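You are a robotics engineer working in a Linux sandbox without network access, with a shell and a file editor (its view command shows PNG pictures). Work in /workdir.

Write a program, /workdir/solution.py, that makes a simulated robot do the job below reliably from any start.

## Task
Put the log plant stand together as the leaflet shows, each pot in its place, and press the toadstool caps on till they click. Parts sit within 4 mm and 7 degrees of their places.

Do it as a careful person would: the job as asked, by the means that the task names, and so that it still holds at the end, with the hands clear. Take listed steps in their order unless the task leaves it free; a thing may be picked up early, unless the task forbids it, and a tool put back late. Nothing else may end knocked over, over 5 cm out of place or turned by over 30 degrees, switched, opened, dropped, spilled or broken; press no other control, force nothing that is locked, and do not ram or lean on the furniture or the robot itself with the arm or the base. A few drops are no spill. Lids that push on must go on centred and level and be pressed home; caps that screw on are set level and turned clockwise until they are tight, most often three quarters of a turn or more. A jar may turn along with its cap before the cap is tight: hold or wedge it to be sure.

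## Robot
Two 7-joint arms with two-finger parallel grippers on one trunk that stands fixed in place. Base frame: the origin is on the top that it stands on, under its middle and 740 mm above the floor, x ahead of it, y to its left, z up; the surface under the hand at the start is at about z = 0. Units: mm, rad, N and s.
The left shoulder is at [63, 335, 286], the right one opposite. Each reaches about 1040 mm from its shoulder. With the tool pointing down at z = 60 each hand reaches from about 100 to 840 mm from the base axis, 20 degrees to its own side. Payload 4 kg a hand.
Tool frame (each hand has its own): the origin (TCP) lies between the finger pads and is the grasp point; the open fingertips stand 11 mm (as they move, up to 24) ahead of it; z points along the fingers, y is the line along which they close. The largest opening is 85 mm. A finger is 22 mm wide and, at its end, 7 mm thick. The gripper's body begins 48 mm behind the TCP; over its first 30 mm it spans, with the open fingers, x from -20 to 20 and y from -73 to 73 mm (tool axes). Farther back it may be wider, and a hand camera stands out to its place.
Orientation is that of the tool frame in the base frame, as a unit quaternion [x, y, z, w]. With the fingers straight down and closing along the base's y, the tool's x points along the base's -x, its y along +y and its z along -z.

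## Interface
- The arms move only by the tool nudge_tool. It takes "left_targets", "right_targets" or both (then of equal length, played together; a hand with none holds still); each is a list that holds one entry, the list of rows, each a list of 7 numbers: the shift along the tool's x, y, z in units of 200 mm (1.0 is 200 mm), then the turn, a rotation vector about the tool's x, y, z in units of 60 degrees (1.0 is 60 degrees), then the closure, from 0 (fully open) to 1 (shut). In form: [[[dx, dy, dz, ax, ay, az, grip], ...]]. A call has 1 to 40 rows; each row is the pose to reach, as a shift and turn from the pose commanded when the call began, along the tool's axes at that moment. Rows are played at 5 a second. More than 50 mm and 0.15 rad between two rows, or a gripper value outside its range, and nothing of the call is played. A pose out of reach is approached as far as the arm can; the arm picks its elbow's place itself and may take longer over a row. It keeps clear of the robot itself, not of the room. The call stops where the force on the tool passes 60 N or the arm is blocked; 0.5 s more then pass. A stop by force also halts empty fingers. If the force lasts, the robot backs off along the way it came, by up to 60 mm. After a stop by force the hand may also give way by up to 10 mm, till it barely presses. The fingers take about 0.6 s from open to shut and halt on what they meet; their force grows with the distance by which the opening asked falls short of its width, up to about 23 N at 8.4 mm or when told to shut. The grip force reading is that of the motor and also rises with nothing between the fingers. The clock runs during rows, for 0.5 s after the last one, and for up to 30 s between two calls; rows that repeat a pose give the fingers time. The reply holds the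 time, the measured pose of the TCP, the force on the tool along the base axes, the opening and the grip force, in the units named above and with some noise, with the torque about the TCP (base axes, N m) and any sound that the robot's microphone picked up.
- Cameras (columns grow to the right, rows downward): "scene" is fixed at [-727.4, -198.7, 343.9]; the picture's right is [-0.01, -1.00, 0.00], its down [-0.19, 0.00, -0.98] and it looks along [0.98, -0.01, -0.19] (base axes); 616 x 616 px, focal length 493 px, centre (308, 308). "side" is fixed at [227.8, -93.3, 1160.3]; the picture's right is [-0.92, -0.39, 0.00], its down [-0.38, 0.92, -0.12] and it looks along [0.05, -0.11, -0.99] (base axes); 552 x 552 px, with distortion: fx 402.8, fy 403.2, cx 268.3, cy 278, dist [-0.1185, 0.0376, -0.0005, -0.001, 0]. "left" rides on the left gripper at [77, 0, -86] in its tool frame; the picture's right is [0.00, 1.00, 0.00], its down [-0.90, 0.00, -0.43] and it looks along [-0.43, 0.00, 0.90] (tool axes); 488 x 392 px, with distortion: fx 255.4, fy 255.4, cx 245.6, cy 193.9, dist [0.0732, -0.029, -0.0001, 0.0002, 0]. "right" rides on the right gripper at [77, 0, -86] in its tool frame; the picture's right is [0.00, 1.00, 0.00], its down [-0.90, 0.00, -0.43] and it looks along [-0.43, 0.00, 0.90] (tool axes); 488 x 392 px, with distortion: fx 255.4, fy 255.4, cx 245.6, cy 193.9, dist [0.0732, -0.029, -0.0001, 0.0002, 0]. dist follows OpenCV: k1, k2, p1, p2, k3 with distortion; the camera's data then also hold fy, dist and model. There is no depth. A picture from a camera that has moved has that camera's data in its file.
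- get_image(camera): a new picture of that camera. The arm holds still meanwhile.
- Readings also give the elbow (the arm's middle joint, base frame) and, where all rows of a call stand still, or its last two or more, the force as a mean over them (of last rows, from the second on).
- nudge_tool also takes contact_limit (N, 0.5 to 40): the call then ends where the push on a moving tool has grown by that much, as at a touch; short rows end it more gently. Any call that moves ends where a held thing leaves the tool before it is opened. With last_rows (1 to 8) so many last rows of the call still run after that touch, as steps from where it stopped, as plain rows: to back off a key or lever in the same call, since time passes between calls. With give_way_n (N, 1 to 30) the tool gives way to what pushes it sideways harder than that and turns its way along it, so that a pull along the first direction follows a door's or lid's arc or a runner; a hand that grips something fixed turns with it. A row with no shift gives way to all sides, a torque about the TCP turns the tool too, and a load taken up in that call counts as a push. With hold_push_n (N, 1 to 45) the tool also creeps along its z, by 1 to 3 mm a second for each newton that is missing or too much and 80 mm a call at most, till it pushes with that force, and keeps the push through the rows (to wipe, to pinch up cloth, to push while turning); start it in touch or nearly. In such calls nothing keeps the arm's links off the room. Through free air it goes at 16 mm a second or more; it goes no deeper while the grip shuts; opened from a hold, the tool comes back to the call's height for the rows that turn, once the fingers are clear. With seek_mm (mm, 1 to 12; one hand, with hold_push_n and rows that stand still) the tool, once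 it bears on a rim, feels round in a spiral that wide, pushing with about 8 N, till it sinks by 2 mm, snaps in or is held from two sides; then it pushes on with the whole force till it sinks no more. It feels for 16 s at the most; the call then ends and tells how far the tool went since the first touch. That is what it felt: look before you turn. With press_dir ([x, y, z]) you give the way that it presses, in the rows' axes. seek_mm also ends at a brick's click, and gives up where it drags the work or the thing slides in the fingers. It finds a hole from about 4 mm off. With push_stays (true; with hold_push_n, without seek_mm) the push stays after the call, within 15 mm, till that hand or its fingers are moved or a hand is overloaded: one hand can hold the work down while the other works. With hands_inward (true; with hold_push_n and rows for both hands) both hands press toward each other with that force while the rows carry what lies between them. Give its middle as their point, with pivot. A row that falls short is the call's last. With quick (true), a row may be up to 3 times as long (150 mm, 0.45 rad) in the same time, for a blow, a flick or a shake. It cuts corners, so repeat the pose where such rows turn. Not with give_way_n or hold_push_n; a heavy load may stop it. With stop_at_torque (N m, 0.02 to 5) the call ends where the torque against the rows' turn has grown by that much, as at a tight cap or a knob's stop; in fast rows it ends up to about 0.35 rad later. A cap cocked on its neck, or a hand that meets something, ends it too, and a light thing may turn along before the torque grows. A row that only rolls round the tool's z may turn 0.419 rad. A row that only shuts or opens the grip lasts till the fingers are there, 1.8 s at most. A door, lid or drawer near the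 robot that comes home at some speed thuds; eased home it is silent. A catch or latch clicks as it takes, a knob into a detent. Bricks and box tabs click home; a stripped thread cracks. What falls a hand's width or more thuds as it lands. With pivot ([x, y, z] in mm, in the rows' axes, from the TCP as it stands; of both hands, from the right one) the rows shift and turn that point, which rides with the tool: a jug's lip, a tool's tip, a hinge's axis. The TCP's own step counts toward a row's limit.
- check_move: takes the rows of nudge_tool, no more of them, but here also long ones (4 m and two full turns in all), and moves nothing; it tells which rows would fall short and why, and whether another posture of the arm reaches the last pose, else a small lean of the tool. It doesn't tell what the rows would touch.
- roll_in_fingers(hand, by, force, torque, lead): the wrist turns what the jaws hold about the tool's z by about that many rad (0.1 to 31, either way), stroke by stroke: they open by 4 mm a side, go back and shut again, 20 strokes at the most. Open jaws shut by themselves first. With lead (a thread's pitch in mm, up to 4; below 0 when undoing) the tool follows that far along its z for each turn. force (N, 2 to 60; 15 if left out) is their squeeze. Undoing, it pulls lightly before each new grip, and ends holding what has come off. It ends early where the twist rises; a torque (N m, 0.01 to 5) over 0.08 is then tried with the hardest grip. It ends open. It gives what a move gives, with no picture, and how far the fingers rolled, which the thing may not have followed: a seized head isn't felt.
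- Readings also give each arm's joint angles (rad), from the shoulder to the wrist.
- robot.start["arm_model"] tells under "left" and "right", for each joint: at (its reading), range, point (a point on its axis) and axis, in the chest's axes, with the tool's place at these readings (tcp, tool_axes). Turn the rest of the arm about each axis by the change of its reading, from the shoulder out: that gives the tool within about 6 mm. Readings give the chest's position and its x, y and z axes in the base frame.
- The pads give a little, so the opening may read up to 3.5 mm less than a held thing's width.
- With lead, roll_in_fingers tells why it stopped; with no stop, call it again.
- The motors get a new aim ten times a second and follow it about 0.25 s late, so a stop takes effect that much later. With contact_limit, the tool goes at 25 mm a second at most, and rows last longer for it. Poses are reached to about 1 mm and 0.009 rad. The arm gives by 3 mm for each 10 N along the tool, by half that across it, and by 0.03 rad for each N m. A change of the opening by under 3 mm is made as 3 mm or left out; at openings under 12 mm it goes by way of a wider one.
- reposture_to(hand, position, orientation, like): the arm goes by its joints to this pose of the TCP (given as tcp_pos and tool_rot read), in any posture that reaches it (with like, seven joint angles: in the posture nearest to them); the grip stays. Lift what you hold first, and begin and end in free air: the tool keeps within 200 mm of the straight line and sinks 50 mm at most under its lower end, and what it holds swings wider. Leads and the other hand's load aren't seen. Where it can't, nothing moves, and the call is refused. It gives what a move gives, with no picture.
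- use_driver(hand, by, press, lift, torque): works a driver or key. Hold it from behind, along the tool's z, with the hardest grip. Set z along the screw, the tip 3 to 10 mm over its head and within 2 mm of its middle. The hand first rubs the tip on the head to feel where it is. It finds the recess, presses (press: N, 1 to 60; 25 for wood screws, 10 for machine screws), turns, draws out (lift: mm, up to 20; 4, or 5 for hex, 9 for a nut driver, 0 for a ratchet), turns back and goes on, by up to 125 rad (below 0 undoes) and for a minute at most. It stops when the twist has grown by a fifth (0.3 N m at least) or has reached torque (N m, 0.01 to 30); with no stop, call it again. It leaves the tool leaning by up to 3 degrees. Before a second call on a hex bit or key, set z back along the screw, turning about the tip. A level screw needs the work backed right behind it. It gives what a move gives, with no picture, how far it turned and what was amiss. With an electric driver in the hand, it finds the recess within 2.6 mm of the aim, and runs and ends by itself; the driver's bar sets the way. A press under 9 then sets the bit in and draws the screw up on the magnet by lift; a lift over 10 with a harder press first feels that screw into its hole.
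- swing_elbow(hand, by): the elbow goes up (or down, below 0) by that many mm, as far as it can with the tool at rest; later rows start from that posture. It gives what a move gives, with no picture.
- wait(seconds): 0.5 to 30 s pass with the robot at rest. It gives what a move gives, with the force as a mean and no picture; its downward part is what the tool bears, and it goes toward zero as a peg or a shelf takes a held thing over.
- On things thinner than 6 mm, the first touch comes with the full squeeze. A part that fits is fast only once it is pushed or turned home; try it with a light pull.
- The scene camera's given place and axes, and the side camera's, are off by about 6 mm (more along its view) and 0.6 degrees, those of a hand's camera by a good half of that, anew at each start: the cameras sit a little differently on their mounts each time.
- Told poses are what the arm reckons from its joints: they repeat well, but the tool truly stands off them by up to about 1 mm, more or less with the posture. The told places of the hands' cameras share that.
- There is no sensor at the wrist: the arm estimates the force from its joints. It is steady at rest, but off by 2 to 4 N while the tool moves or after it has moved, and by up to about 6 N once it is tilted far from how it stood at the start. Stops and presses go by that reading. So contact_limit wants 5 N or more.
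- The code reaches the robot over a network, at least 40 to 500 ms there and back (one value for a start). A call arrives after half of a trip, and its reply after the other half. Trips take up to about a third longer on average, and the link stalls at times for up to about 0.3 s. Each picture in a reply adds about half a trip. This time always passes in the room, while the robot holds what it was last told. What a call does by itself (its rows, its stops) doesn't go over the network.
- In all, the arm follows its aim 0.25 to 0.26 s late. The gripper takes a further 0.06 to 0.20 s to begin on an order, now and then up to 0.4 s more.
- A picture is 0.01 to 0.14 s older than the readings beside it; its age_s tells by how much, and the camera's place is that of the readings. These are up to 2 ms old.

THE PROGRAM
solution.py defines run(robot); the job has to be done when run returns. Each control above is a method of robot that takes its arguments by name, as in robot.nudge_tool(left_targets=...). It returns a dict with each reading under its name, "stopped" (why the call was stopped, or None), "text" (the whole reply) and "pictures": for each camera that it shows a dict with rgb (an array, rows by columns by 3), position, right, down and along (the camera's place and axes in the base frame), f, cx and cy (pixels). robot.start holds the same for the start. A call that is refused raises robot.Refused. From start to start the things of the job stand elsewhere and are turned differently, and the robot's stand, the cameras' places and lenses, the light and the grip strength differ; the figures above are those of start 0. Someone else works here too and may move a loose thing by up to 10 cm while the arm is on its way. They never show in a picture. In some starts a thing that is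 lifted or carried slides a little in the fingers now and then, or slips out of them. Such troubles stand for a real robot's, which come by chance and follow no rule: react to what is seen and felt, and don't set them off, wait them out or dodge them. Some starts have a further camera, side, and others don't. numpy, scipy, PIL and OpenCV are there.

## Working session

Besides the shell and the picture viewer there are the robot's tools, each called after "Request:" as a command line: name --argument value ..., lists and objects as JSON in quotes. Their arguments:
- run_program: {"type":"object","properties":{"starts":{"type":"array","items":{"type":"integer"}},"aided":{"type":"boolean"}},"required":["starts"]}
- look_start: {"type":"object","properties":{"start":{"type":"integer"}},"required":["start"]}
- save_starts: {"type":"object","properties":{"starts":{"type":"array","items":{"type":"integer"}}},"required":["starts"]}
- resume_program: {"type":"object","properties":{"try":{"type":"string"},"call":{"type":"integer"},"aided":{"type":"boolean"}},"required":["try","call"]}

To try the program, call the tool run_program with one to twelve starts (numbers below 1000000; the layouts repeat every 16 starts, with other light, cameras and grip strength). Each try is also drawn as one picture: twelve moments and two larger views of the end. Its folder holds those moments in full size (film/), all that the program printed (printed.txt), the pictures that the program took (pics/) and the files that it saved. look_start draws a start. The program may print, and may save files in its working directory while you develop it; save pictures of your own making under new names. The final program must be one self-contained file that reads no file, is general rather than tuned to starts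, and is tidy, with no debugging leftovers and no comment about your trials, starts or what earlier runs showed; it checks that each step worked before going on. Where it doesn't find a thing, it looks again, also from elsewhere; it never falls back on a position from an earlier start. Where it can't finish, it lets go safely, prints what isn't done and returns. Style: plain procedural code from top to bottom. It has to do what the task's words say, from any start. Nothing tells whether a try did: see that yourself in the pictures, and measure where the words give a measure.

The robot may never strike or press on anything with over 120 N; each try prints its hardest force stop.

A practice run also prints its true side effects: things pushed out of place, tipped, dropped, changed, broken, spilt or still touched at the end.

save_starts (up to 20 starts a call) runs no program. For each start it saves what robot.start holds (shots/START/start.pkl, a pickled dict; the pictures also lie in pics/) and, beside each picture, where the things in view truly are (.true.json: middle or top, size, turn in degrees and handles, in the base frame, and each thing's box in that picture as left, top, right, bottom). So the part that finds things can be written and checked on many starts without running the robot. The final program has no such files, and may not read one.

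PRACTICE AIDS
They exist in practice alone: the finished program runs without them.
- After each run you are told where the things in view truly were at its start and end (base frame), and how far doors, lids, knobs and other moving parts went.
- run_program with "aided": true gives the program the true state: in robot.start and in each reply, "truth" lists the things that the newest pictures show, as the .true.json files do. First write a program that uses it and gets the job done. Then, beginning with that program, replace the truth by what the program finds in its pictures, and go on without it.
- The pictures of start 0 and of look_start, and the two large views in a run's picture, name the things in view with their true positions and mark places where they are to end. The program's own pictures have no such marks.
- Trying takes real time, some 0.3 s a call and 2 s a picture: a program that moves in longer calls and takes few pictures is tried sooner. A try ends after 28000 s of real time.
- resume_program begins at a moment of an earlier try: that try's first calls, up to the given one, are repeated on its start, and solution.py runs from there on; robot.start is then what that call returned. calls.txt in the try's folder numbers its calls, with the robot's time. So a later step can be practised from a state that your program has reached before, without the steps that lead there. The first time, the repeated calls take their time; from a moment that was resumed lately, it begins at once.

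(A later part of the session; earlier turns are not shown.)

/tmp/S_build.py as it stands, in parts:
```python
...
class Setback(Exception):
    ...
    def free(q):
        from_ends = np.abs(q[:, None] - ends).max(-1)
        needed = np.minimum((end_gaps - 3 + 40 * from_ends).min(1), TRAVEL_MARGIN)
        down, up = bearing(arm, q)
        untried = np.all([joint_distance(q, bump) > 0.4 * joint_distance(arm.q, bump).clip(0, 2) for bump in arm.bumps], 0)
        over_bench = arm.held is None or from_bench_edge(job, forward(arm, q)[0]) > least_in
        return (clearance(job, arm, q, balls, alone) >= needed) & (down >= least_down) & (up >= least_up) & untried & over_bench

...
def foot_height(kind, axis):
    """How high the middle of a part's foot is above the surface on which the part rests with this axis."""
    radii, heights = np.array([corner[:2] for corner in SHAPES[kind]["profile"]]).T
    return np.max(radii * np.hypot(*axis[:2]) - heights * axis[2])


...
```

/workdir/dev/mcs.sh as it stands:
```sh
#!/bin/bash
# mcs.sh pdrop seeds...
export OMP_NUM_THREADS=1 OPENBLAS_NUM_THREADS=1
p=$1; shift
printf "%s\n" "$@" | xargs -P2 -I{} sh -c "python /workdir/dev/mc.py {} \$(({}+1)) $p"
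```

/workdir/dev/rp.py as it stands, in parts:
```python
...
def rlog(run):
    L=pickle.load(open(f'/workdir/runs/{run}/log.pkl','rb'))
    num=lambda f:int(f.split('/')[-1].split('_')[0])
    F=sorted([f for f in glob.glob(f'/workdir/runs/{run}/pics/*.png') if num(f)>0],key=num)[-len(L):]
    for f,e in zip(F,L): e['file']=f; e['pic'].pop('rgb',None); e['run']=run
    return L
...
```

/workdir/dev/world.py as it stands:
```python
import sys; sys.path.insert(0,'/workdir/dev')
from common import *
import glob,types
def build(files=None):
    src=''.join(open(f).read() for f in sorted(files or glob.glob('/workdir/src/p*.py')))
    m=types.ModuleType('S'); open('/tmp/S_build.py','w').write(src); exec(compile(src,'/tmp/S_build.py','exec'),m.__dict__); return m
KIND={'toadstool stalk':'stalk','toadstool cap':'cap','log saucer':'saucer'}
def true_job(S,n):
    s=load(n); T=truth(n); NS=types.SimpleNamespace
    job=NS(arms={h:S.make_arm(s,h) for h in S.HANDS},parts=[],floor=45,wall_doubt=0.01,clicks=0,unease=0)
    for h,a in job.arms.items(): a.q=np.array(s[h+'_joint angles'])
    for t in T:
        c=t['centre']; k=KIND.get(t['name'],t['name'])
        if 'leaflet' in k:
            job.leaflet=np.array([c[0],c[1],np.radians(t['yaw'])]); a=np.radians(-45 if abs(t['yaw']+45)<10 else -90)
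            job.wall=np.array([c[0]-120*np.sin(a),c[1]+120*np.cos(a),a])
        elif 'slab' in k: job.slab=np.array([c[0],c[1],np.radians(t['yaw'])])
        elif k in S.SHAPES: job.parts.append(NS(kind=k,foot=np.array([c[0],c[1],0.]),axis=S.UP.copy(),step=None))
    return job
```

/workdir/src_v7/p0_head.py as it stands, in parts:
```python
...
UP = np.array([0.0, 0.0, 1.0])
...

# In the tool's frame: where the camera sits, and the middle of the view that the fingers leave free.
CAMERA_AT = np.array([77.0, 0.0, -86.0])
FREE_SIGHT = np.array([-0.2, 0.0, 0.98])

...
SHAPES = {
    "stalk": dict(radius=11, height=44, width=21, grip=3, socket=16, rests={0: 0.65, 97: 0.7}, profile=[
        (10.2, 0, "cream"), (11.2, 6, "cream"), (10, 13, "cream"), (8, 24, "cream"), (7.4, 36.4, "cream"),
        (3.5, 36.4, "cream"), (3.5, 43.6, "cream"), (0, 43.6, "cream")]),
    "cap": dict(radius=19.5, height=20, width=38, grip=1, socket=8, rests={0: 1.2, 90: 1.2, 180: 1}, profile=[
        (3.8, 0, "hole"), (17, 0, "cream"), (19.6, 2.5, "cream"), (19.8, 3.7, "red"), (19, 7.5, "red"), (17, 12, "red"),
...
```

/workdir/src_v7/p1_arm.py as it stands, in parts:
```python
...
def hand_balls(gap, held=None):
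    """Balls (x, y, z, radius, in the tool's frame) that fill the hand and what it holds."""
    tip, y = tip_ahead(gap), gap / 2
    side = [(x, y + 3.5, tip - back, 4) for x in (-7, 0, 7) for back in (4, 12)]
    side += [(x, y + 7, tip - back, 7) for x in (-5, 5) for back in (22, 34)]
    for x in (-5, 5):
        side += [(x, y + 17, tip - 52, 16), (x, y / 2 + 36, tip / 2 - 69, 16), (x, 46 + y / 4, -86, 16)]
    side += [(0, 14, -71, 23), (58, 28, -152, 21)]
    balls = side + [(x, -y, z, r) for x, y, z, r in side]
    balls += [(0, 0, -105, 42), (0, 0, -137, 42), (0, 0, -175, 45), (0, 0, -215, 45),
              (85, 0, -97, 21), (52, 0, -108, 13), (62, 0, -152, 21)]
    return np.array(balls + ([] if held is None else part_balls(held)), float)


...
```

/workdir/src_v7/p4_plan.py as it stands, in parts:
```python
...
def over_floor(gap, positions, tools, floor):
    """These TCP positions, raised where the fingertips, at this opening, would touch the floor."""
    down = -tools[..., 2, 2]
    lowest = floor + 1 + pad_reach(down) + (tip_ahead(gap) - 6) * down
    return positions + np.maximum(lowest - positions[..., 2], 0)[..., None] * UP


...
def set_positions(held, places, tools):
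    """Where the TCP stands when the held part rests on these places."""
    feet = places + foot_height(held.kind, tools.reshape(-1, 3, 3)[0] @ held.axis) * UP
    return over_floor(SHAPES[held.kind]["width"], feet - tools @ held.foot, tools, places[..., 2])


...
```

View /workdir/view/v.png

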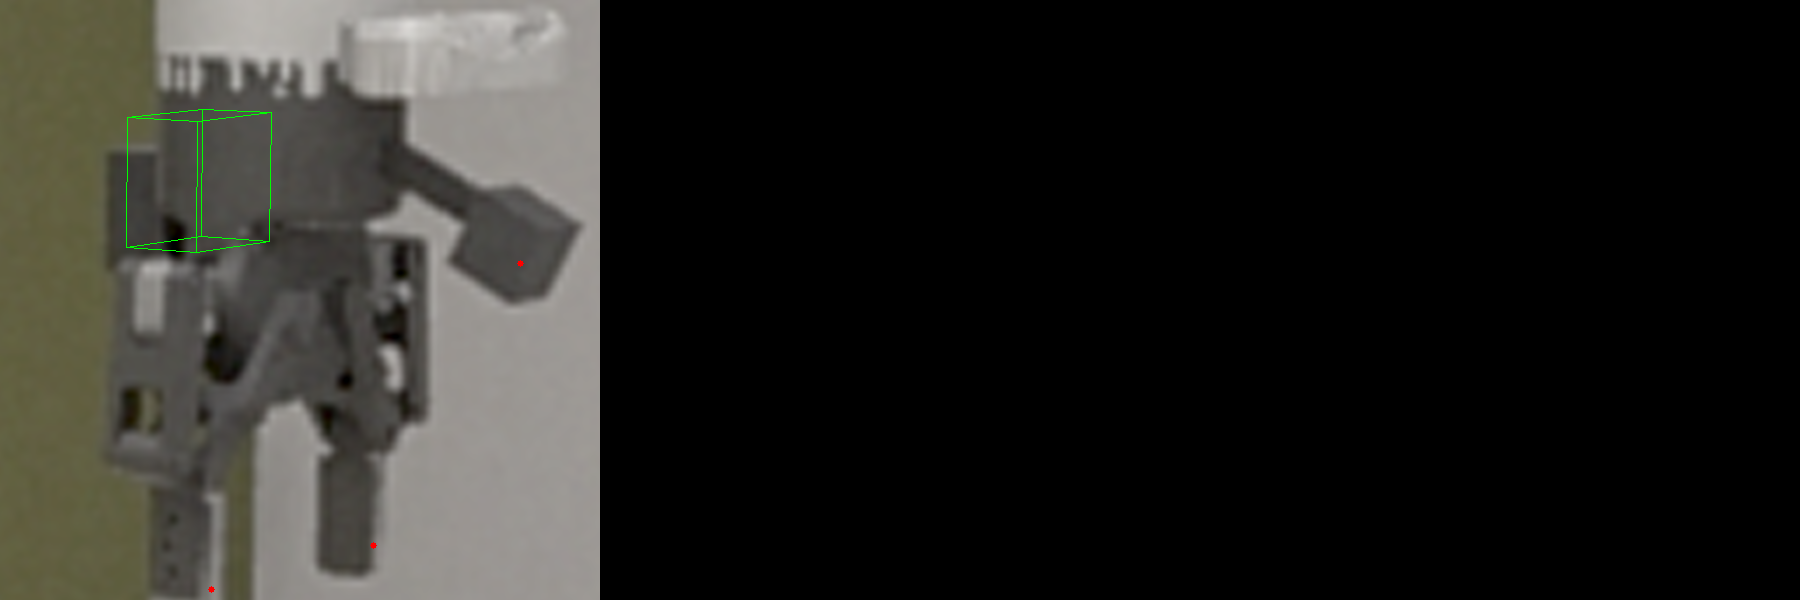

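```bash
cd /workdir; cat > /tmp/edit6.py <<'EOF'
def sub(f,a,b):
    s=open('src/'+f).read(); assert s.count(a)==1,(f,a,s.count(a)); open('src/'+f,'w').write(s.replace(a,b))
sub('p1_arm.py','''    side += [(0, 14, -71, 23), (58, 28, -152, 21)]
''','''    side += [(0, 14, -71, 23), (58, 28, -152, 21), (-38, 9, -97, 16), (-38, 9, -111, 16)]
''')
sub('p4_plan.py','''    """Where the TCP stands when the held part rests on these places."""
    feet = places + foot_height(held.kind, tools.reshape(-1, 3, 3)[0] @ held.axis) * UP
    return over_floor(SHAPES[held.kind]["width"], feet - tools @ held.foot, tools, places[..., 2])
''','''    """Where the TCP stands when the held part rests on these places, or is as near to that as the hand gets."""
    feet = places + foot_height(held.kind, tools.reshape(-1, 3, 3)[0] @ held.axis) * UP
    positions = over_floor(SHAPES[held.kind]["width"], feet - tools @ held.foot, tools, places[..., 2])
    return positions + np.maximum(-positions - tools @ HEEL_AT, 0) * UP
''')
sub('p0_head.py','''# In the tool's frame: where the camera sits, and the middle of the view that the fingers leave free.
CAMERA_AT = np.array([77.0, 0.0, -86.0])
''','''# In the tool's frame: the camera, the edge of the box opposite it, and the middle of the view that the fingers leave free.
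CAMERA_AT = np.array([77.0, 0.0, -86.0])
HEEL_AT = np.array([-52.0, 0.0, -84.0])
''')
EOF
python /tmp/edit6.py
grep -n "INJECT" -B3 -A6 runs/021_start81/printed.txt | sed -n 12,40p | cut -c1-200; awk 'NR>1660' runs/021_start81/printed.txt | grep -E "^>> (fetch|set_down|take_stock|seat)|FOUND|Setback" | cut -c1-170 | head -70
```

```text
1472->> seat 7 right pic 304
1473-    1075 repos l 2013.9 [417.4, 199.8, 380.3] F [-1.6, 0.3, -1.8] gap 49.1 0.1 0.03   
1474-    1076 nudge r 2016.7 [352.7, -534.1, 114.3] F [-1.2, -0.7, -0.3] gap 58.0 26.7    
1475:INJECT saucer [ 349. -521.  108.] lean 49.0
1476-    1077 nudge r 2018.1 [352.7, -534.0, 114.5] F [-1.2, -0.7, 0.6] gap 85.2 0.1    
1477-    1078 nudge r 2019.6 [352.7, -534.0, 114.4] F [-1.4, -0.7, 0.7] gap 0.0 19.6    
1478-Setback: injected drop of the saucer
1479->> recover pic 304
1480-    1079 wait r 2022.4 [352.7, -534.0, 114.4] F [-1.4, -0.8, 0.5] gap 0.0 19.1  {'seconds': 2}  
1481->> take_stock pic 304
--
1657-    1202 repos l 2249.2 [-139.5, 162.3, 380.8] F [-2.0, 1.5, -2.1] gap 71.2 0.2 0.04   
1658-    1203 repos r 2250.2 [100.6, -524.2, 117.4] F [-3.4, -1.0, 0.1] gap 57.6 26.9 0.02   
1659-    1204 nudge r 2253.0 [100.6, -524.5, 117.0] F [-1.7, -1.0, -1.0] gap 57.6 26.5    
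1660:INJECT saucer [  91. -511.  116.] lean 59.0
1661-    1205 nudge r 2254.3 [100.7, -524.5, 117.4] F [-1.5, -1.4, -0.1] gap 84.8 0.1   ['heard: thud'] 
1662-    1206 nudge r 2255.9 [100.7, -524.5, 117.3] F [-1.5, -1.5, -0.2] gap 0.0 20.7   ['heard: thud, thud'] 
1663-Setback: injected drop of the saucer
1664->> recover pic 341
1665-    1207 wait r 2258.6 [100.7, -524.5, 117.3] F [-1.6, -1.3, 0.0] gap 0.0 20.7  {'seconds': 2}  
1666->> take_stock pic 341
Setback: injected drop of the saucer
>> take_stock pic 341
  FOUND cpu 5.0 missing ['saucer'] visited [] hunches [[321.0, -423.0, 11.0], [321.0, -423.0, 11.0], [471.0, -804.0, 29.0]]
  FOUND cpu 4.3 missing ['saucer'] visited [[ 321. -423.   11.]] hunches [[469.0, -804.0, 30.0], [358.0, -266.0, 38.0], [356.0, -119.0, 38.0]] 
  FOUND cpu 4.2 missing ['saucer'] visited [[ 469. -804.   30.]] hunches [[358.0, -266.0, 38.0], [356.0, -118.0, 38.0]] 
  FOUND cpu 3.9 missing ['saucer'] visited [[ 45. 428.  15.]] hunches [[358.0, -266.0, 38.0], [356.0, -118.0, 38.0]] 
  FOUND cpu 4.6 missing ['saucer'] visited [[ 358. -266.   38.]] hunches [[356.0, -119.0, 38.0], [378.0, -160.0, 38.0]] 
  FOUND cpu 8.6 missing ['saucer'] visited [[ 356. -119.   38.]] hunches [] 
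  FOUND cpu 8.8 missing ['saucer'] visited [[555. 459.  15.]] hunches [[-58.0, 182.0, 30.0]] 
  FOUND cpu 7.2 missing ['saucer'] visited [[-58. 182.  30.]] hunches [] 
  FOUND cpu 8.3 missing ['saucer'] visited [[ 106. -892.   15.]] hunches [] 
  FOUND cpu 6.7 missing ['saucer'] visited [[ 286. -202.   15.]] hunches [] 
>> take_stock pic 387
  FOUND cpu 5.7 missing ['saucer'] visited [] hunches [[320.0, -423.0, 11.0], [320.0, -423.0, 11.0], [324.0, -274.0, 38.0]]
  FOUND cpu 4.3 missing ['saucer'] visited [[ 320. -423.   11.]] hunches [[322.0, -275.0, 38.0]] 
  FOUND cpu 6.6 missing ['saucer'] visited [[ 322. -275.   38.]] hunches [[377.0, -125.0, 56.0], [377.0, -160.0, 38.0], [257.0, -184.0, 38.0]] 
  FOUND cpu 6.5 missing ['saucer'] visited [[ 45. 428.  15.]] hunches [[377.0, -160.0, 38.0], [299.0, -184.0, 56.0], [257.0, -184.0, 38.0]] 
  FOUND cpu 8.5 missing ['saucer'] visited [[ 377. -160.   38.]] hunches [[345.0, -114.0, 38.0], [257.0, -184.0, 38.0]] 
  FOUND cpu 8.7 missing ['saucer'] visited [[ 345. -114.   38.]] hunches [[303.0, -182.0, 56.0]] 
  FOUND cpu 8.8 missing ['saucer'] visited [[ 556. -891.   15.]] hunches [] 
  FOUND cpu 8.4 missing ['saucer'] visited [[  16. -862.   15.]] hunches [[303.0, -182.0, 56.0]] 
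  FOUND cpu 9.2 missing ['saucer'] visited [[ 303. -182.   56.]] hunches [] 
  FOUND cpu 8.6 missing ['saucer'] visited [[ 646. -501.   15.]] hunches [] 
>> take_stock pic 433
  FOUND cpu 5.7 missing ['saucer'] visited [] hunches [[321.0, -422.0, 11.0], [321.0, -422.0, 11.0], [351.0, -113.0, 38.0]]
  FOUND cpu 4.8 missing ['saucer'] visited [[ 321. -422.   11.]] hunches [[379.0, -162.0, 38.0], [353.0, -109.0, 38.0], [-56.0, 419.0, 30.0]] 
  FOUND cpu 4.1 missing ['saucer'] visited [[ 379. -162.   38.]] hunches [[348.0, -113.0, 38.0], [348.0, -272.0, 38.0], [-57.0, 418.0, 29.0]] 
  FOUND cpu 4.0 missing ['saucer'] visited [[-15. 428.  15.]] hunches [[348.0, -113.0, 38.0], [348.0, -272.0, 38.0], [257.0, -186.0, 57.0]] 
  FOUND cpu 6.5 missing ['saucer'] visited [[ 348. -113.   38.]] hunches [[352.0, -266.0, 38.0]] 
  FOUND cpu 10.0 missing ['saucer'] visited [[ 352. -266.   38.]] hunches [] 
  FOUND cpu 9.1 missing ['saucer'] visited [[ 526. -891.   15.]] hunches [] 
  FOUND cpu 8.7 missing ['saucer'] visited [[ 646. -501.   15.]] hunches [] 
  FOUND cpu 9.0 missing ['saucer'] visited [[645. 429.  15.]] hunches [] 
  FOUND cpu 8.5 missing ['saucer'] visited [[ -14. -292.   15.]] hunches [[259.0, -173.0, 56.0]] 
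>> fetch 8 ('saucer', 'medium', 102) pic 475
>> set_down pic 479
>> fetch 8 ('saucer', 'medium', 102) pic 481
>> seat 8 right pic 485
>> fetch 10 ('blue pot', 'short', 81) pic 489
>> seat 10 left pic 493
>> fetch 11 ('white pot', 'medium', 116) pic 497
>> seat 11 left pic 501
>> take_stock pic 505
  FOUND cpu 4.0 missing ['saucer'] visited [] hunches [[251.0, -190.0, 56.0], [352.0, -265.0, 38.0], [-54.0, -329.0, 31.0]]
  FOUND cpu 4.9 missing ['saucer'] visited [[ 251. -190.   56.]] hunches [[324.0, -277.0, 38.0], [359.0, -262.0, 38.0]]
  FOUND cpu 9.7 missing ['saucer'] visited [[ 324. -277.   38.]] hunches []
  FOUND cpu 9.4 missing ['saucer'] visited [[ 75. 428.  15.]] hunches [[342.0, -111.0, 38.0]]
  FOUND cpu 10.0 missing ['saucer'] visited [[ 342. -111.   38.]] hunches []
  FOUND cpu 10.4 missing ['saucer'] visited [[525. 429.  15.]] hunches []
  FOUND cpu 9.9 missing ['saucer'] visited [[ -14. -862.   15.]] hunches []
  FOUND cpu 11.9 missing ['saucer'] visited [[ 376. -862.   15.]] hunches []
  FOUND cpu 10.9 missing ['saucer'] visited [[225. 458.  15.]] hunches []
  FOUND cpu 8.8 missing ['saucer'] visited [[ 346. -382.   15.]] hunches []
```

```bash
cd /workdir/dev; python - <<'EOF'
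from rp import *
L=rlog('021_start81')
for i in range(341,400):
    e=L[i]; T=[(t['centre'],t['tilt']) for t in e['truth'] or [] if 'saucer' in t['name'] and not(abs(t['centre'][0]-278)<5 or abs(t['centre'][0]-321)<5)]
    if T: print(i,e['n'],e['read']['time_s'],e['cam'],T)
EOF
grep -n "heard" ../runs/021_start81/printed.txt | tail -5 | cut -c1-200
```

```text
341 1212 2268.3 left [([337.0, -643.0, -712.0], 90)]
342 1216 2276.5 right [([337.0, -643.0, -712.0], 90)]
343 1219 2282.1 right [([337.0, -643.0, -712.0], 90)]
344 1222 2287.7 right [([337.0, -643.0, -712.0], 90)]
345 1224 2289.6 left [([337.0, -643.0, -712.0], 90)]
346 1227 2295.3 left [([337.0, -643.0, -712.0], 90)]
347 1230 2299.8 right [([337.0, -643.0, -712.0], 90)]
348 1233 2304.4 right [([337.0, -643.0, -712.0], 90)]
349 1235 2307.3 right [([337.0, -643.0, -712.0], 90)]
350 1238 2312.4 right [([337.0, -643.0, -712.0], 90)]
351 1241 2318.0 right [([337.0, -643.0, -712.0], 90)]
352 1244 2322.4 right [([337.0, -643.0, -712.0], 90)]
353 1247 2327.7 right [([337.0, -643.0, -712.0], 90)]
354 1249 2330.5 left [([337.0, -643.0, -712.0], 90)]
355 1252 2334.9 right [([337.0, -643.0, -712.0], 90)]
356 1254 2337.4 right [([337.0, -643.0, -712.0], 90)]
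357 1256 2341.2 right [([337.0, -643.0, -712.0], 90)]
358 1260 2347.6 left [([337.0, -643.0, -712.0], 90)]
359 1264 2355.0 right [([337.0, -643.0, -712.0], 90)]
360 1267 2360.1 right [([337.0, -643.0, -712.0], 90)]
361 1270 2364.3 right [([337.0, -643.0, -712.0], 90)]
362 1273 2373.6 right [([337.0, -643.0, -712.0], 90)]
363 1276 2379.0 right [([337.0, -643.0, -712.0], 90)]
364 1280 2386.0 right [([337.0, -643.0, -712.0], 90)]
365 1285 2401.6 right [([337.0, -643.0, -712.0], 90)]
366 1290 2412.8 right [([337.0, -643.0, -712.0], 90)]
367 1293 2418.4 right [([337.0, -643.0, -712.0], 90)]
368 1301 2440.0 left [([337.0, -643.0, -712.0], 90)]
369 1310 2460.1 left [([337.0, -643.0, -712.0], 90)]
370 1316 2477.0 right [([337.0, -643.0, -712.0], 90)]
371 1318 2479.4 right [([337.0, -643.0, -712.0], 90)]
372 1322 2487.0 right [([337.0, -643.0, -712.0], 90)]
373 1326 2500.1 right [([337.0, -643.0, -712.0], 90)]
374 1328 2502.5 right [([337.0, -643.0, -712.0], 90)]
375 1332 2510.1 right [([337.0, -643.0, -712.0], 90)]
376 1338 2531.6 left [([337.0, -643.0, -712.0], 90)]
377 1342 2538.8 left [([337.0, -643.0, -712.0], 90)]
378 1346 2547.8 left [([337.0, -643.0, -712.0], 90)]
379 1350 2563.5 right [([337.0, -643.0, -712.0], 90)]
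380 1358 2581.8 right [([337.0, -643.0, -712.0], 90)]
381 1360 2584.2 right [([337.0, -643.0, -712.0], 90)]
382 1373 2622.6 right [([337.0, -643.0, -712.0], 90)]
383 1376 2627.0 right [([337.0, -643.0, -712.0], 90)]
384 1379 2641.1 left [([337.0, -643.0, -712.0], 90)]
385 1385 2655.4 left [([337.0, -643.0, -712.0], 90)]
386 1388 2660.9 left [([337.0, -643.0, -712.0], 90)]
387 1390 2670.8 left [([337.0, -643.0, -712.0], 90)]
388 1393 2675.4 left [([337.0, -643.0, -712.0], 90)]
389 1400 2691.9 left [([337.0, -643.0, -712.0], 90)]
390 1403 2697.7 left [([337.0, -643.0, -712.0], 90)]
391 1406 2702.1 right [([337.0, -643.0, -712.0], 90)]
392 1409 2706.5 right [([337.0, -643.0, -712.0], 90)]
393 1412 2712.3 left [([337.0, -643.0, -712.0], 90)]
394 1415 2716.2 left [([337.0, -643.0, -712.0], 90)]
395 1417 2719.2 left [([337.0, -643.0, -712.0], 90)]
396 1421 2726.0 left [([337.0, -643.0, -712.0], 90)]
397 1429 2744.4 right [([337.0, -643.0, -712.0], 90)]
398 1432 2750.0 right [([337.0, -643.0, -712.0], 90)]
399 1435 2755.7 left [([337.0, -643.0, -712.0], 90)]
1300:    954 nudge l 1830.4 [297.3, -107.4, 106.9] F [-4.6, 4.8, 18.4] gap 0.0 17.2   ['heard: snap'] 
1355:    992 nudge l 1897.0 [280.2, -264.2, 106.8] F [-3.3, 5.4, 17.3] gap 0.0 16.5   ['heard: snap'] 
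1661:    1205 nudge r 2254.3 [100.7, -524.5, 117.4] F [-1.5, -1.4, -0.1] gap 84.8 0.1   ['heard: thud'] 
1662:    1206 nudge r 2255.9 [100.7, -524.5, 117.3] F [-1.5, -1.5, -0.2] gap 0.0 20.7   ['heard: thud, thud'] 
```

```bash
cd /workdir/dev; rm -f /tmp/stuck/*; timeout 578 ./mcs.sh 0.15 $(seq 0 43) > /tmp/mc_c.txt 2>&1; grep -E "^[A-Z]" /tmp/mc_c.txt | awk '{print $1}' | sort | uniq -c; grep -vE "^(OK| )" /tmp/mc_c.txt | head; grep NEAR /tmp/mc_c.txt | grep -v "^OK"; ls /tmp/stuck
```

```text
      1 FAIL
     43 OK
FAIL 13 t 570 cpu 19 minc 17 paths 0/61 DROP 1 SETDOWN 0 PUSH 1 Setback: no 4 Setback: there 0 NEAR 0 UNREACHED 0 SLAB 0
         NEAR left -17 at 0 74 hand [-8.] alone [-17.] apart [404.] [[543. -10. 340.]] ['get_bearings', 'look_round', 'bring_camera', 'travel']
FAIL 13 t 570 cpu 19 minc 17 paths 0/61 DROP 1 SETDOWN 0 PUSH 1 Setback: no 4 Setback: there 0 NEAR 0 UNREACHED 0 SLAB 0
         NEAR left -17 at 0 74 hand [-8.] alone [-17.] apart [404.] [[543. -10. 340.]] ['get_bearings', 'look_round', 'bring_camera', 'travel']
         NEAR left -7 at 0 26 hand [-7.] alone [14.] apart [55.] [[  11. -255.  120.]] ['advance', 'set_down', 'go_over', 'travel']
         NEAR left -22 at 0 44 hand [-22.] alone [40.] apart [393.] [[135. 234. 120.]] ['advance', 'set_down', 'go_over', 'travel']
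         NEAR left -17 at 0 74 hand [-8.] alone [-17.] apart [404.] [[543. -10. 340.]] ['get_bearings', 'look_round', 'bring_camera', 'travel']
13.pkl
```

```bash
cd /workdir/dev; grep -A14 "^FAIL 13" /tmp/mc_c.txt | cut -c1-200; sed -n 1,175p mc.py
```

```text
FAIL 13 t 570 cpu 19 minc 17 paths 0/61 DROP 1 SETDOWN 0 PUSH 1 Setback: no 4 Setback: there 0 NEAR 0 UNREACHED 0 SLAB 0
         moved short log [118. 151.   0.] [70.71 97.45  0.  ]
         Setback: not where it was
         DROP saucer [ 648. -262.  113.]
           lands saucer [788. -73.  29.] tilt 90 room 1
         Setback: the held thing left the tool
         PUSH saucer [788. -73.  29.] [-46.  46.  -0.]
           lands saucer [749. -34.  29.] tilt 90 room 2
         Setback: no hand gets at the saucer
         Setback: no hand gets at the saucer
         Setback: no hand gets at the saucer
         Not done: saucer (tall peg), blue pot (short peg), white pot (medium peg), orange pot (tall peg)
OK   14 t 585 cpu 15 minc 22 paths 0/64 DROP 0 SETDOWN 0 PUSH 0 Setback: no 1 Setback: there 0 NEAR 0 UNREACHED 0 SLAB 0
OK   15 t 738 cpu 23 minc 22 paths 0/82 DROP 2 SETDOWN 1 PUSH 0 Setback: no 1 Setback: there 0 NEAR 0 UNREACHED 0 SLAB 0
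OK   16 t 841 cpu 24 minc -3 paths 0/83 DROP 3 SETDOWN 3 PUSH 0 Setback: no 1 Setback: there 0 NEAR 0 UNREACHED 0 SLAB 1
"""Monte Carlo of the planner and the job's logic with a kinematic mock: python mc.py first last [drop probability]"""
import sys; sys.path.insert(0,'/workdir/dev')
from world import *
import time,copy,traceback
NS=types.SimpleNamespace
np.set_printoptions(linewidth=220,suppress=True,precision=2)
def simulate(seed,pdrop,verbose=False,S=None):
    S=S or build(); n=seed%16; rng=np.random.default_rng(seed+1000); UP=S.UP
    W=true_job(S,n); start=load(n); ev=[]; st=NS(t=0.,moved=False,drop_in=None,minc=99,push=None)
    W.parts=[S.make_part(p.kind,p.foot) for p in W.parts]
    say=lambda *a:(ev.append(' '.join(map(str,a))),verbose and print(*a))
    victim=None if rng.random()<0.3 else W.parts[rng.integers(13)]
    def room(part,W=W):
        b=np.array(S.part_balls(part)); c=b[:,:3]
        but=[part]+([W.slab] if S.floor_of(part)>10 else [])
        y=S.in_frame(W.wall,c)[:,1]
        return (np.minimum.reduce([S.to_work(W,c,but),S.to_room(W,c)+W.wall_doubt*300,S.to_robot(W,c),y+800])-b[:,3]).min()
    def shove():
        for k in range(200):
            d=rng.uniform(40,100)*S.ring(1,rng.uniform(0,7))[0]
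            if victim is None:
                old=W.slab; W.slab=old+[d[0],d[1],rng.normal(0,0.05)]
                rim=S.on_table(W.slab,S.slab_outline()[0]*1.08,10)
                if min(min(S.to_slab(W,p.foot)-S.SHAPES[p.kind]['radius'] for p in W.parts),S.to_work(W,rim,[W.slab]).min(),S.to_room(W,rim).min(),S.to_robot(W,rim).min())>5: return say('SLAB moved',old,W.slab)
                W.slab=old
            else:
                old=victim.foot; victim.foot=old+d
                if room(victim)>8: return say('moved',victim.kind,old,victim.foot)
                victim.foot=old
    def land(kind,xy,axis,far):
        for k in range(300):
            if axis is None:
                rests=list(S.SHAPES[kind]['rests'])[1:]; tilt=0 if rng.random()<0.25 else np.radians(rests[rng.integers(len(rests))])
                ax=np.sin(tilt)*S.ring(1,rng.uniform(0,7))[0]+np.cos(tilt)*UP
            else: ax=axis
            mid=np.append(xy+rng.normal(0,(12+k)*(far>0)+k/3,2),0); z=27*(S.to_slab(W,mid)<-5)
            p=S.make_part(kind,mid-ax*[1,1,0]*S.SHAPES[kind]['height']/2+(z+S.foot_height(kind,ax))*UP,ax)
            if room(p)>0: break
        if far and z==0:
            lying=abs(ax[2])<0.5; way=np.cross(UP,ax)*rng.choice([-1,1]) if lying else S.ring(1,rng.uniform(0,7))[0]
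            for k in range(int(rng.exponential(100 if lying else 40)/2)):
                p.foot=p.foot+2*way
                if room(p)<0: p.foot=p.foot-2*way; break
        W.parts.append(p); say('  lands',kind,S.middle_of(p).round(),'tilt',round(np.degrees(np.arccos(ax[2]))),'room',round(room(p)))
    def set_q(job,arm,q):
        st.t+=np.abs(q-arm.q).max()/0.33
        arm.q=q; tcp,rot=(a[0] for a in S.forward(arm,q)[:2]); arm.position,arm.rot=tcp,rot
    def maybe_drop(job,arm):
        if arm.held is not None and st.drop_in is not None:
            st.drop_in-=1
            if st.drop_in<0:
                st.drop_in=None; arm.gap=0; say('DROP',arm.held.kind,arm.position.round()); land(arm.held.kind,arm.position[:2],None,1); return True
    def slide(job,arm,position=None,tool=None,closure=None,step=40,dwell=0,**o):
        position=arm.aim if position is None else position; tool=arm.aim_rot if tool is None else tool
        q=arm.q; a=arm.position
        for t in np.linspace(0,1,2+int(np.linalg.norm(position-a)/25))[1:]: q,ok=S.follow(arm,q,a+t*(position-a),tool)
        if not ok[0] or S.joint_room(arm,q)[0]<0: say('UNREACHED',position,q)
        up=position[2]-a[2]
        set_q(job,arm,q[0]); arm.aim,arm.aim_rot=position,tool; st.t+=1.5
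        if step==3 and o.get('contact_limit')==8:
            p=min([p for p in W.parts if p.step is None],key=lambda p:S.to_part(a*[1,1,0]+UP*(S.floor_of(p)+8),p)); W.parts=[x for x in W.parts if x is not p]
            say('PUSH',p.kind,S.middle_of(p).round(),(position-a).round()); land(p.kind,(S.middle_of(p)+(position-a)*55/65)[:2],p.axis,0)
        if closure is not None:
            arm.closure=closure; arm.gap=85*(1-closure)
            if closure==1 and st.taking is not None:
                p=st.taking; st.taking=None; arm.gap=S.SHAPES[p.kind]['width']; W.parts=[x for x in W.parts if x is not p]
                st.drop_in=rng.choice([0,0,0,1,2]) if rng.random()<pdrop else None
        if arm.held is None and arm.gap==0 and o.get('contact_limit')==10: job.clicks+=1
        lost=up>30 and arm.gap>3 and maybe_drop(job,arm)
        return dict(stopped='the held thing left the tool' if lost else None,text='')
    def run_path(job,arm,path):
        arm.clear_z=0; balls=S.hand_balls(arm.gap,arm.held)
        for q in path:
            W.arms=job.arms; W.floor=0; qs=S.between(arm.q,q,0.05); c=S.clearance(W,arm,qs,balls).min()
            st.minc=min(st.minc,c)
            if c<-5:
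                k=S.clearance(W,arm,qs,balls).argmin(); one=qs[k:k+1]; tc,tl=S.forward(arm,one)[:2]
                say('NEAR',arm.hand,round(c),'at',k,len(qs),'hand',S.hand_clearance(W,tc,tl,balls,0).round(),'alone',S.arm_clearance(W,arm,one,balls,True).round(),'apart',S.arms_apart(arm,one,balls,S.other_arm(W,arm)).round(),tc.round(),[f.name for f in traceback.extract_stack()[-5:-1]])
            set_q(job,arm,q); arm.aim,arm.aim_rot=arm.position,arm.rot; st.t+=1.5
            if maybe_drop(job,arm): raise S.Setback('left the hand')
        return True
    def sync(job):
        job.slab=W.slab.copy(); job.parts=[]
        for p in W.parts:
            k=copy.copy(p); k.true=p; job.parts.append(k)
    def get_bearings(job):
        job.leaflet,job.wall=W.leaflet,W.wall; job.wall_doubt=0.01; job.slab=W.slab.copy()
        for h in (300,170):
            for arm in job.arms.values():
                v=S.look_round(job,[arm],S.on_table(job.slab,(0,0),27),h)
                if len(v)<3: say('cal views',arm.hand,h,len(v))
            sync(job); job.floor=45
        if victim is None: shove(); sync(job)
    def take_stock(job):
        v=S.look_round(job,job.arms.values(),S.on_table(job.slab,(0,0),70),340,tilt=-0.3)
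        if not v: raise S.Setback('no camera gets to the slab')
        clicked={p.step for p in job.parts if p.clicked}
        sync(job)
        for p in job.parts: p.clicked=p.step in clicked
        job.vain_searches=9; job.stale=False
    def sight(job,arm,part,**k):
        t=getattr(part,'true',None)
        if t is victim and t is not None and not st.moved: st.moved=True; shove()
        t=min([p for p in W.parts if p.kind==part.kind and (p.step is None)==(part.step is None)],key=lambda p:np.linalg.norm(S.middle_of(p)-S.middle_of(part)))
        if np.linalg.norm(S.middle_of(t)-S.middle_of(part))>12 or t.axis@part.axis<0.95: raise S.Setback('not where it was')
        part.foot,part.axis=t.foot,t.axis; st.taking=t if sys._getframe(1).f_code.co_name=='take' else None
        return True
    st.taking=None; st.stuck=0
    real_release=S.release
    def release(job,arm):
        h=S.held_part(arm); last=job.parts[-1]; st.drop_in=None
        if last.step is not None: W.parts.append(S.make_part(h.kind,last.foot,UP,last.step))
        else:
            lean=np.degrees(np.arccos(np.clip(h.axis[2],-1,1))); sh=S.SHAPES[h.kind]
            tip=68 if h.kind in('cap','saucer') else np.degrees(np.arctan2(sh['profile'][0][0],sh['height']*0.45))-3
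            say('SETDOWN',h.kind,S.middle_of(h).round(),'lean',round(lean),'tool',round(np.degrees(np.arccos(np.clip(-arm.rot[2,2],-1,1)))))
            t=np.radians(0 if lean<tip else list(sh['rests'])[-1]); land(h.kind,S.middle_of(h)[:2],np.sin(t)*S.unit(h.axis*[1,1,0]+[1e-6,0,0])+np.cos(t)*UP,0)
        real_release(job,arm)
    def fit_held(job,arm,view,freedom):
        p=S.held_part(arm); p.edges=p.merit=1; return p
    def take_readings(job,reply):
        if reply is start:
            real_tr(job,reply); st.job=job
    real_tr=S.take_readings; real_fp=S.find_path; stats=NS(fail=0,n=0)
    def find_path(job,arm,goal,alone=False):
        t=time.time(); p=real_fp(job,arm,goal,alone); stats.n+=1; stats.fail+=p is None
        if p is None and time.time()-t>0.1:
            say('nopath',arm.hand,alone,arm.q,goal)
            pickle.dump((n,job.parts,job.slab,job.floor,{h:(a.q,a.gap,a.held) for h,a in job.arms.items()},arm.hand,goal,alone),open('/tmp/nopath.pkl','ab'))
        return p
    real_fetch=S.fetch
    def fetch(job,step):
        st.taking=None
        if verbose: print('fetch',step,S.STEPS[step])
        try: return real_fetch(job,step)
        except S.Setback as e:
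            if 'no hand' in str(e):
                j=NS(**{k:v for k,v in vars(job).items() if k!='robot'}); pickle.dump((j,step),open('/tmp/stuck/%d.pkl'%seed,'wb'))
                st.stuck+=1
                if st.stuck>=3: job.unease=99
            raise
    new=dict(slide=slide,run_path=run_path,get_bearings=get_bearings,take_stock=take_stock,sight=sight,release=release,fit_held=fit_held,take_readings=take_readings,
             look=lambda job,c:NS(),track_slab=lambda *a:0,is_seated=lambda *a:True,make_model=lambda p:None,find_path=find_path,fetch=fetch,
             print=lambda *a:say(*a))
    old={k:S.__dict__.get(k) for k in new}; S.__dict__.update(new); t=time.process_time()
    try: S.run(NS(start=start,wait=lambda seconds:None,Refused=KeyError))
    except Exception: say('CRASH',traceback.format_exc())
    S.__dict__.update(old)
    order=[p.step for p in W.parts if p.step is not None]
    ok=ev[-1].startswith('The plant') and sorted(order)==list(range(13))
    print('OK  ' if ok else 'FAIL',seed,'t %.0f cpu %.0f minc %.0f paths %d/%d'%(st.t,time.process_time()-t,st.minc,stats.fail,stats.n),*['%s %d'%(k,sum(e.startswith(k) for e in ev)) for k in('DROP','SETDOWN','PUSH','Setback: no','Setback: there','NEAR','UNREACHED','SLAB')],flush=True)
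    if not ok or any(e.startswith(('NEAR','UNREACHED')) for e in ev):
        for e in ev[:40]: print('        ',e)
    return st.job,ok
if __name__=='__main__':
    S=build()
    for seed in range(int(sys.argv[1]),int(sys.argv[2])): simulate(seed,float(sys.argv[3]),len(sys.argv)>4,S)
```

```bash
cd /workdir; cp -r src src_v8; cat src/p*.py > solution.py; python -m pyflakes solution.py 2>&1 | head; python - <<'EOF'
import ast,re
s=open('/workdir/solution.py').read(); t=ast.parse(s)
names=[n.name for n in t.body if isinstance(n,ast.FunctionDef)]+[x.id for n in t.body if isinstance(n,ast.Assign) for x in n.targets]
print('unused',[n for n in names if len(re.findall(r'\b'+n+r'\b',s))<2])
print('lines',s.count('\n'),'longest',max(map(len,s.split('\n'))))
print(re.findall(r'.*(?:open\(|print\(|truth|pickle).*',s))
EOF
cat src/p3c_room.py; sed -n '/^def to_room/,/^def to_part/p' src/p1_arm.py
```

```text
python3.13: No module named pyflakes
unused ['run']
lines 1884 longest 143
['            print("Setback:", setback)', '    print("Not done: " + ", ".join(undone) if undone else "The plant stand is put together.")']


# ---------------------------------------------------------------- finding the leaflet, the wall and the slab

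def search_flat(job, score, middle, spread, count, size):
    """The pose (x, y, yaw) that scores best, and its score: many are tried, and the best are varied ever less."""
    poses = np.array(middle) + np.array(spread) * job.random.uniform(-1, 1, (count, 3))
    for step, keep in zip((20, 14, 9, 6, 4, 2, 0), (120, 60, 30, 15, 8, 4, 1)):
        scores = np.concatenate([score(some.T[..., None]) for some in np.array_split(poses, len(poses) // 500 + 1)])
        best = poses[np.argsort(-scores)[:keep]]
        poses = np.vstack([best, np.repeat(best, 20, 0) + job.random.normal(0, step, (20 * keep, 3)) * [1, 1, 1 / size]])
    return best[0], scores.max()


def darkness_of(view):
    return -np.log(blurred(view.rgb[..., 2], (0.008 if view.hand else 0.012) * view.focal[0]) + 15)


def search_leaflet(job, views, middle, spread, count):
    """The leaflet's pose within this range, or None if the views don't show it."""
    across, up = (a.ravel() for a in np.meshgrid(np.arange(-202, 205, 15), np.arange(8, 305, 15)))
    printed = np.max([dark * np.clip((1 - np.hypot((across - u) / a, (up - v) / b)) * min(a, b) / 12 + 0.5, 0, 1)
                      for u, v, a, b, dark in DRAWINGS], 0)
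    maps = [np.dstack([darkness_of(view), view.free]) for view in views]

    def score(poses):
        points = np.float32(on_table(poses, np.column_stack([across, up / 2 - 100]), 0.866 * up))
        total = 0
        for view, image in zip(views, maps):
            dark, free = np.moveaxis(pick(image, project(view, points)), -1, 0)
            free = free > 0.999
            shown = free.sum(1, keepdims=True) + 1e-6
            a, b = ((v - (v * free).sum(1, keepdims=True) / shown) * free for v in (dark, printed))
            likeness = (a * b).sum(1) / np.sqrt(((a * a).sum(1) + 1) * ((b * b).sum(1) + 1))
            total += likeness * np.abs(likeness) * shown[:, 0] / len(up)
        return total

    pose, best = search_flat(job, score, middle, spread, count, 170)
    return pose if best > 0.3 else None


def find_wall(job, views):
    """The line, behind the leaflet, where the light table top meets the dark wall, and by how much it may be askew."""
    along = np.arange(-800, 800, 10.0)
    guess = np.append(on_table(job.leaflet, (0, 120))[:2], job.leaflet[2])
    maps = [np.dstack([darkness_of(view), mask_of(job, view)]) for view in views]

    def score(poses):
        total = -np.abs(in_frame(guess, on_table(poses, (0, 0)))[:, 0]).sum(1) / 4 - 60 * np.abs(poses[2, :, 0] - guess[2])
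        for view, image in zip(views, maps):
            front, back = (pick(image, project(view, on_table(poses, np.column_stack([along, 0 * along + y])))) for y in (-9, 9))
            free = np.minimum(front[..., 1], back[..., 1]) > 0.999
            total += (np.clip(back[..., 0] - front[..., 0], 0, 1.3) * free).sum(1) * (1 if view.hand else 0.5)
        return total

    pose, best = search_flat(job, score, guess, (30, 30, 0.08), 600, 600)
    return (pose, 0.01) if best > 20 else (guess, 0.05)


def slab_outline():
    """Points round the slab's pale face, and the outward way at each."""
    radius = CubicSpline(np.arange(0, 361, 10), SLAB_RADII + SLAB_RADII[:1], bc_type="periodic")
    points = radius(np.arange(144) * 2.5)[:, None] * ring(144)[:, :2]
    return points, unit(np.roll(points, -1, 0) - np.roll(points, 1, 0))[:, ::-1] * [1, -1]


def search_slab(job, views, middle, spread):
    """Roughly where the slab lies within this area; None if the views don't show it."""
    points, outward = slab_outline()
    spots = np.vstack([points[::6] - 7 * outward[::6], points[3::6] + 14 * outward[3::6], points[::18] / 2,
                       SLAB_LEAF + 4 * ring(4)[:, :2]])
    weights = np.repeat([[1, 0], [-0.6, 0], [1, 0], [0, 2]], [24, 24, 8, 4], 0)
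    maps = [np.dstack([vote(view.colours[list(COLOURS).index(name)]) * mask_of(job, view) for name in ("tan", "moss")]) for view in views]

    def score(poses):
        placed = on_table(poses, spots, SLAB_TOP)
        return sum((pick(image, project(view, placed)) * weights).sum((1, 2)) for view, image in zip(views, maps))

    pose, best = search_flat(job, score, (*middle, 0), (spread, spread, np.pi), int(spread ** 2 / 25) + 2000, 40)
    return pose if best > 22 else None


def slab_edges(view, mask, slab, reach):
    """The outline's points at which the wood's edge shows within reach, how far out, and how many are in sight."""
    points, outward = slab_outline()
    steps = np.arange(-reach - 2, reach + 2.1, 0.25)
    pixels = project(view, on_table(slab, points[:, None] + steps[:, None] * outward[:, None], SLAB_TOP))
    warmth, in_view = pick(view.warmth, pixels), pick(mask, pixels).min(1) > 0.99
    drop, steps = warmth[:, :-8] - warmth[:, 8:], steps[4:-4]
    steepest = steps[drop.argmax(1)]
    weights = np.maximum(drop - drop.max(1, keepdims=True) / 2, 0) * (np.abs(steps - steepest[:, None]) < 2.5)
    found = in_view & (np.abs(steepest) < reach + 1) & (drop.max(1) > 0.06)
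    return points[found], outward[found], (weights @ steps)[found] / weights[found].sum(1), in_view.sum()


def fit_slab(job, views, slab, doubt, calibrate=False):
    """Fits the slab's outline to the views, from a pose that may be off by doubt.

    With calibrate, the cameras' mounts are fitted too, and a small error in the arm's pose at each view.
    Gives the pose, and for each view the number of points in sight and the share of them that fit."""
    masks = [mask_of(job, view) for view in views]
    spreads = np.concatenate([[doubt, doubt, doubt / 100], np.repeat([3.5, 0.0075] * 2 + [0.5, 0.0015] * len(views), 3) * calibrate])
    state = np.zeros(len(spreads))
    nudges = np.diag([0.1, 0.1, 0.001] + [0.1] * 3 + [0.001] * 3)
    for reach in np.geomspace(max(2.5 * doubt, 3), 2, 20 if calibrate else 7):
        rows, misses, fits = [np.eye(len(state))], [-state], []
        change = state * spreads
        for i, (view, mask) in enumerate(zip(views, masks)):
            shared, own = 3 + 6 * HANDS.index(view.hand) + np.arange(6), 15 + 6 * i + np.arange(6)
            pose, mount = slab + change[:3], job.arms[view.hand].mount * (not calibrate) + change[shared] + change[own]
            points, outward, off, count = slab_edges(remount(view, mount), mask, pose, reach)
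            at, across, along = (project(view, on_table(pose, points + way, SLAB_TOP)) for way in (0, outward, outward[:, ::-1] * [1, -1]))
            normal = unit(along - at)[:, ::-1] * [1, -1]
            miss = off * np.sum((across - at) * normal, 1)
            slopes = [np.sum((project(remount(view, mount + d[3:]), on_table(pose + d[:3], points, SLAB_TOP)) - at) * normal, 1) / d.sum()
                      for d in nudges]
            row = np.zeros((len(points), len(state)))
            row[:, np.concatenate([[0, 1, 2], shared, own])] = np.column_stack(slopes + slopes[3:])
            weight = 1 / (0.8 * np.hypot(1, off / (0.25 * reach)))
            rows.append(row * spreads * weight[:, None])
            misses.append(miss * weight)
            fits.append((count, np.sum(np.abs(off) < 1) / max(count, 1), np.abs(state[own]).max()))
            remount(view, mount)
        state += np.linalg.lstsq(np.vstack(rows), np.concatenate(misses), rcond=None)[0]
    change = state * spreads
    counts, shares, strains = np.array(fits).T
    return SimpleNamespace(pose=slab + change[:3], mounts=change[3:15].reshape(2, 6), counts=counts, shares=shares, strains=strains)
def to_room(job, points):
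    """How far these points are from the walls, the cupboard, the far end of the bench, the leaflet and the mast."""
    x, y, z = np.moveaxis(in_frame(job.wall, points), -1, 0)
    return np.minimum.reduce([-y - job.wall_doubt * (np.abs(x) + 250), 740 - x, y + 1250, 1050 - z, np.maximum(230 - x, y + 890),
                              np.maximum(x + 800, z - 290), to_leaflet(job, points), to_mast(points)])


def to_part(points, part):
```

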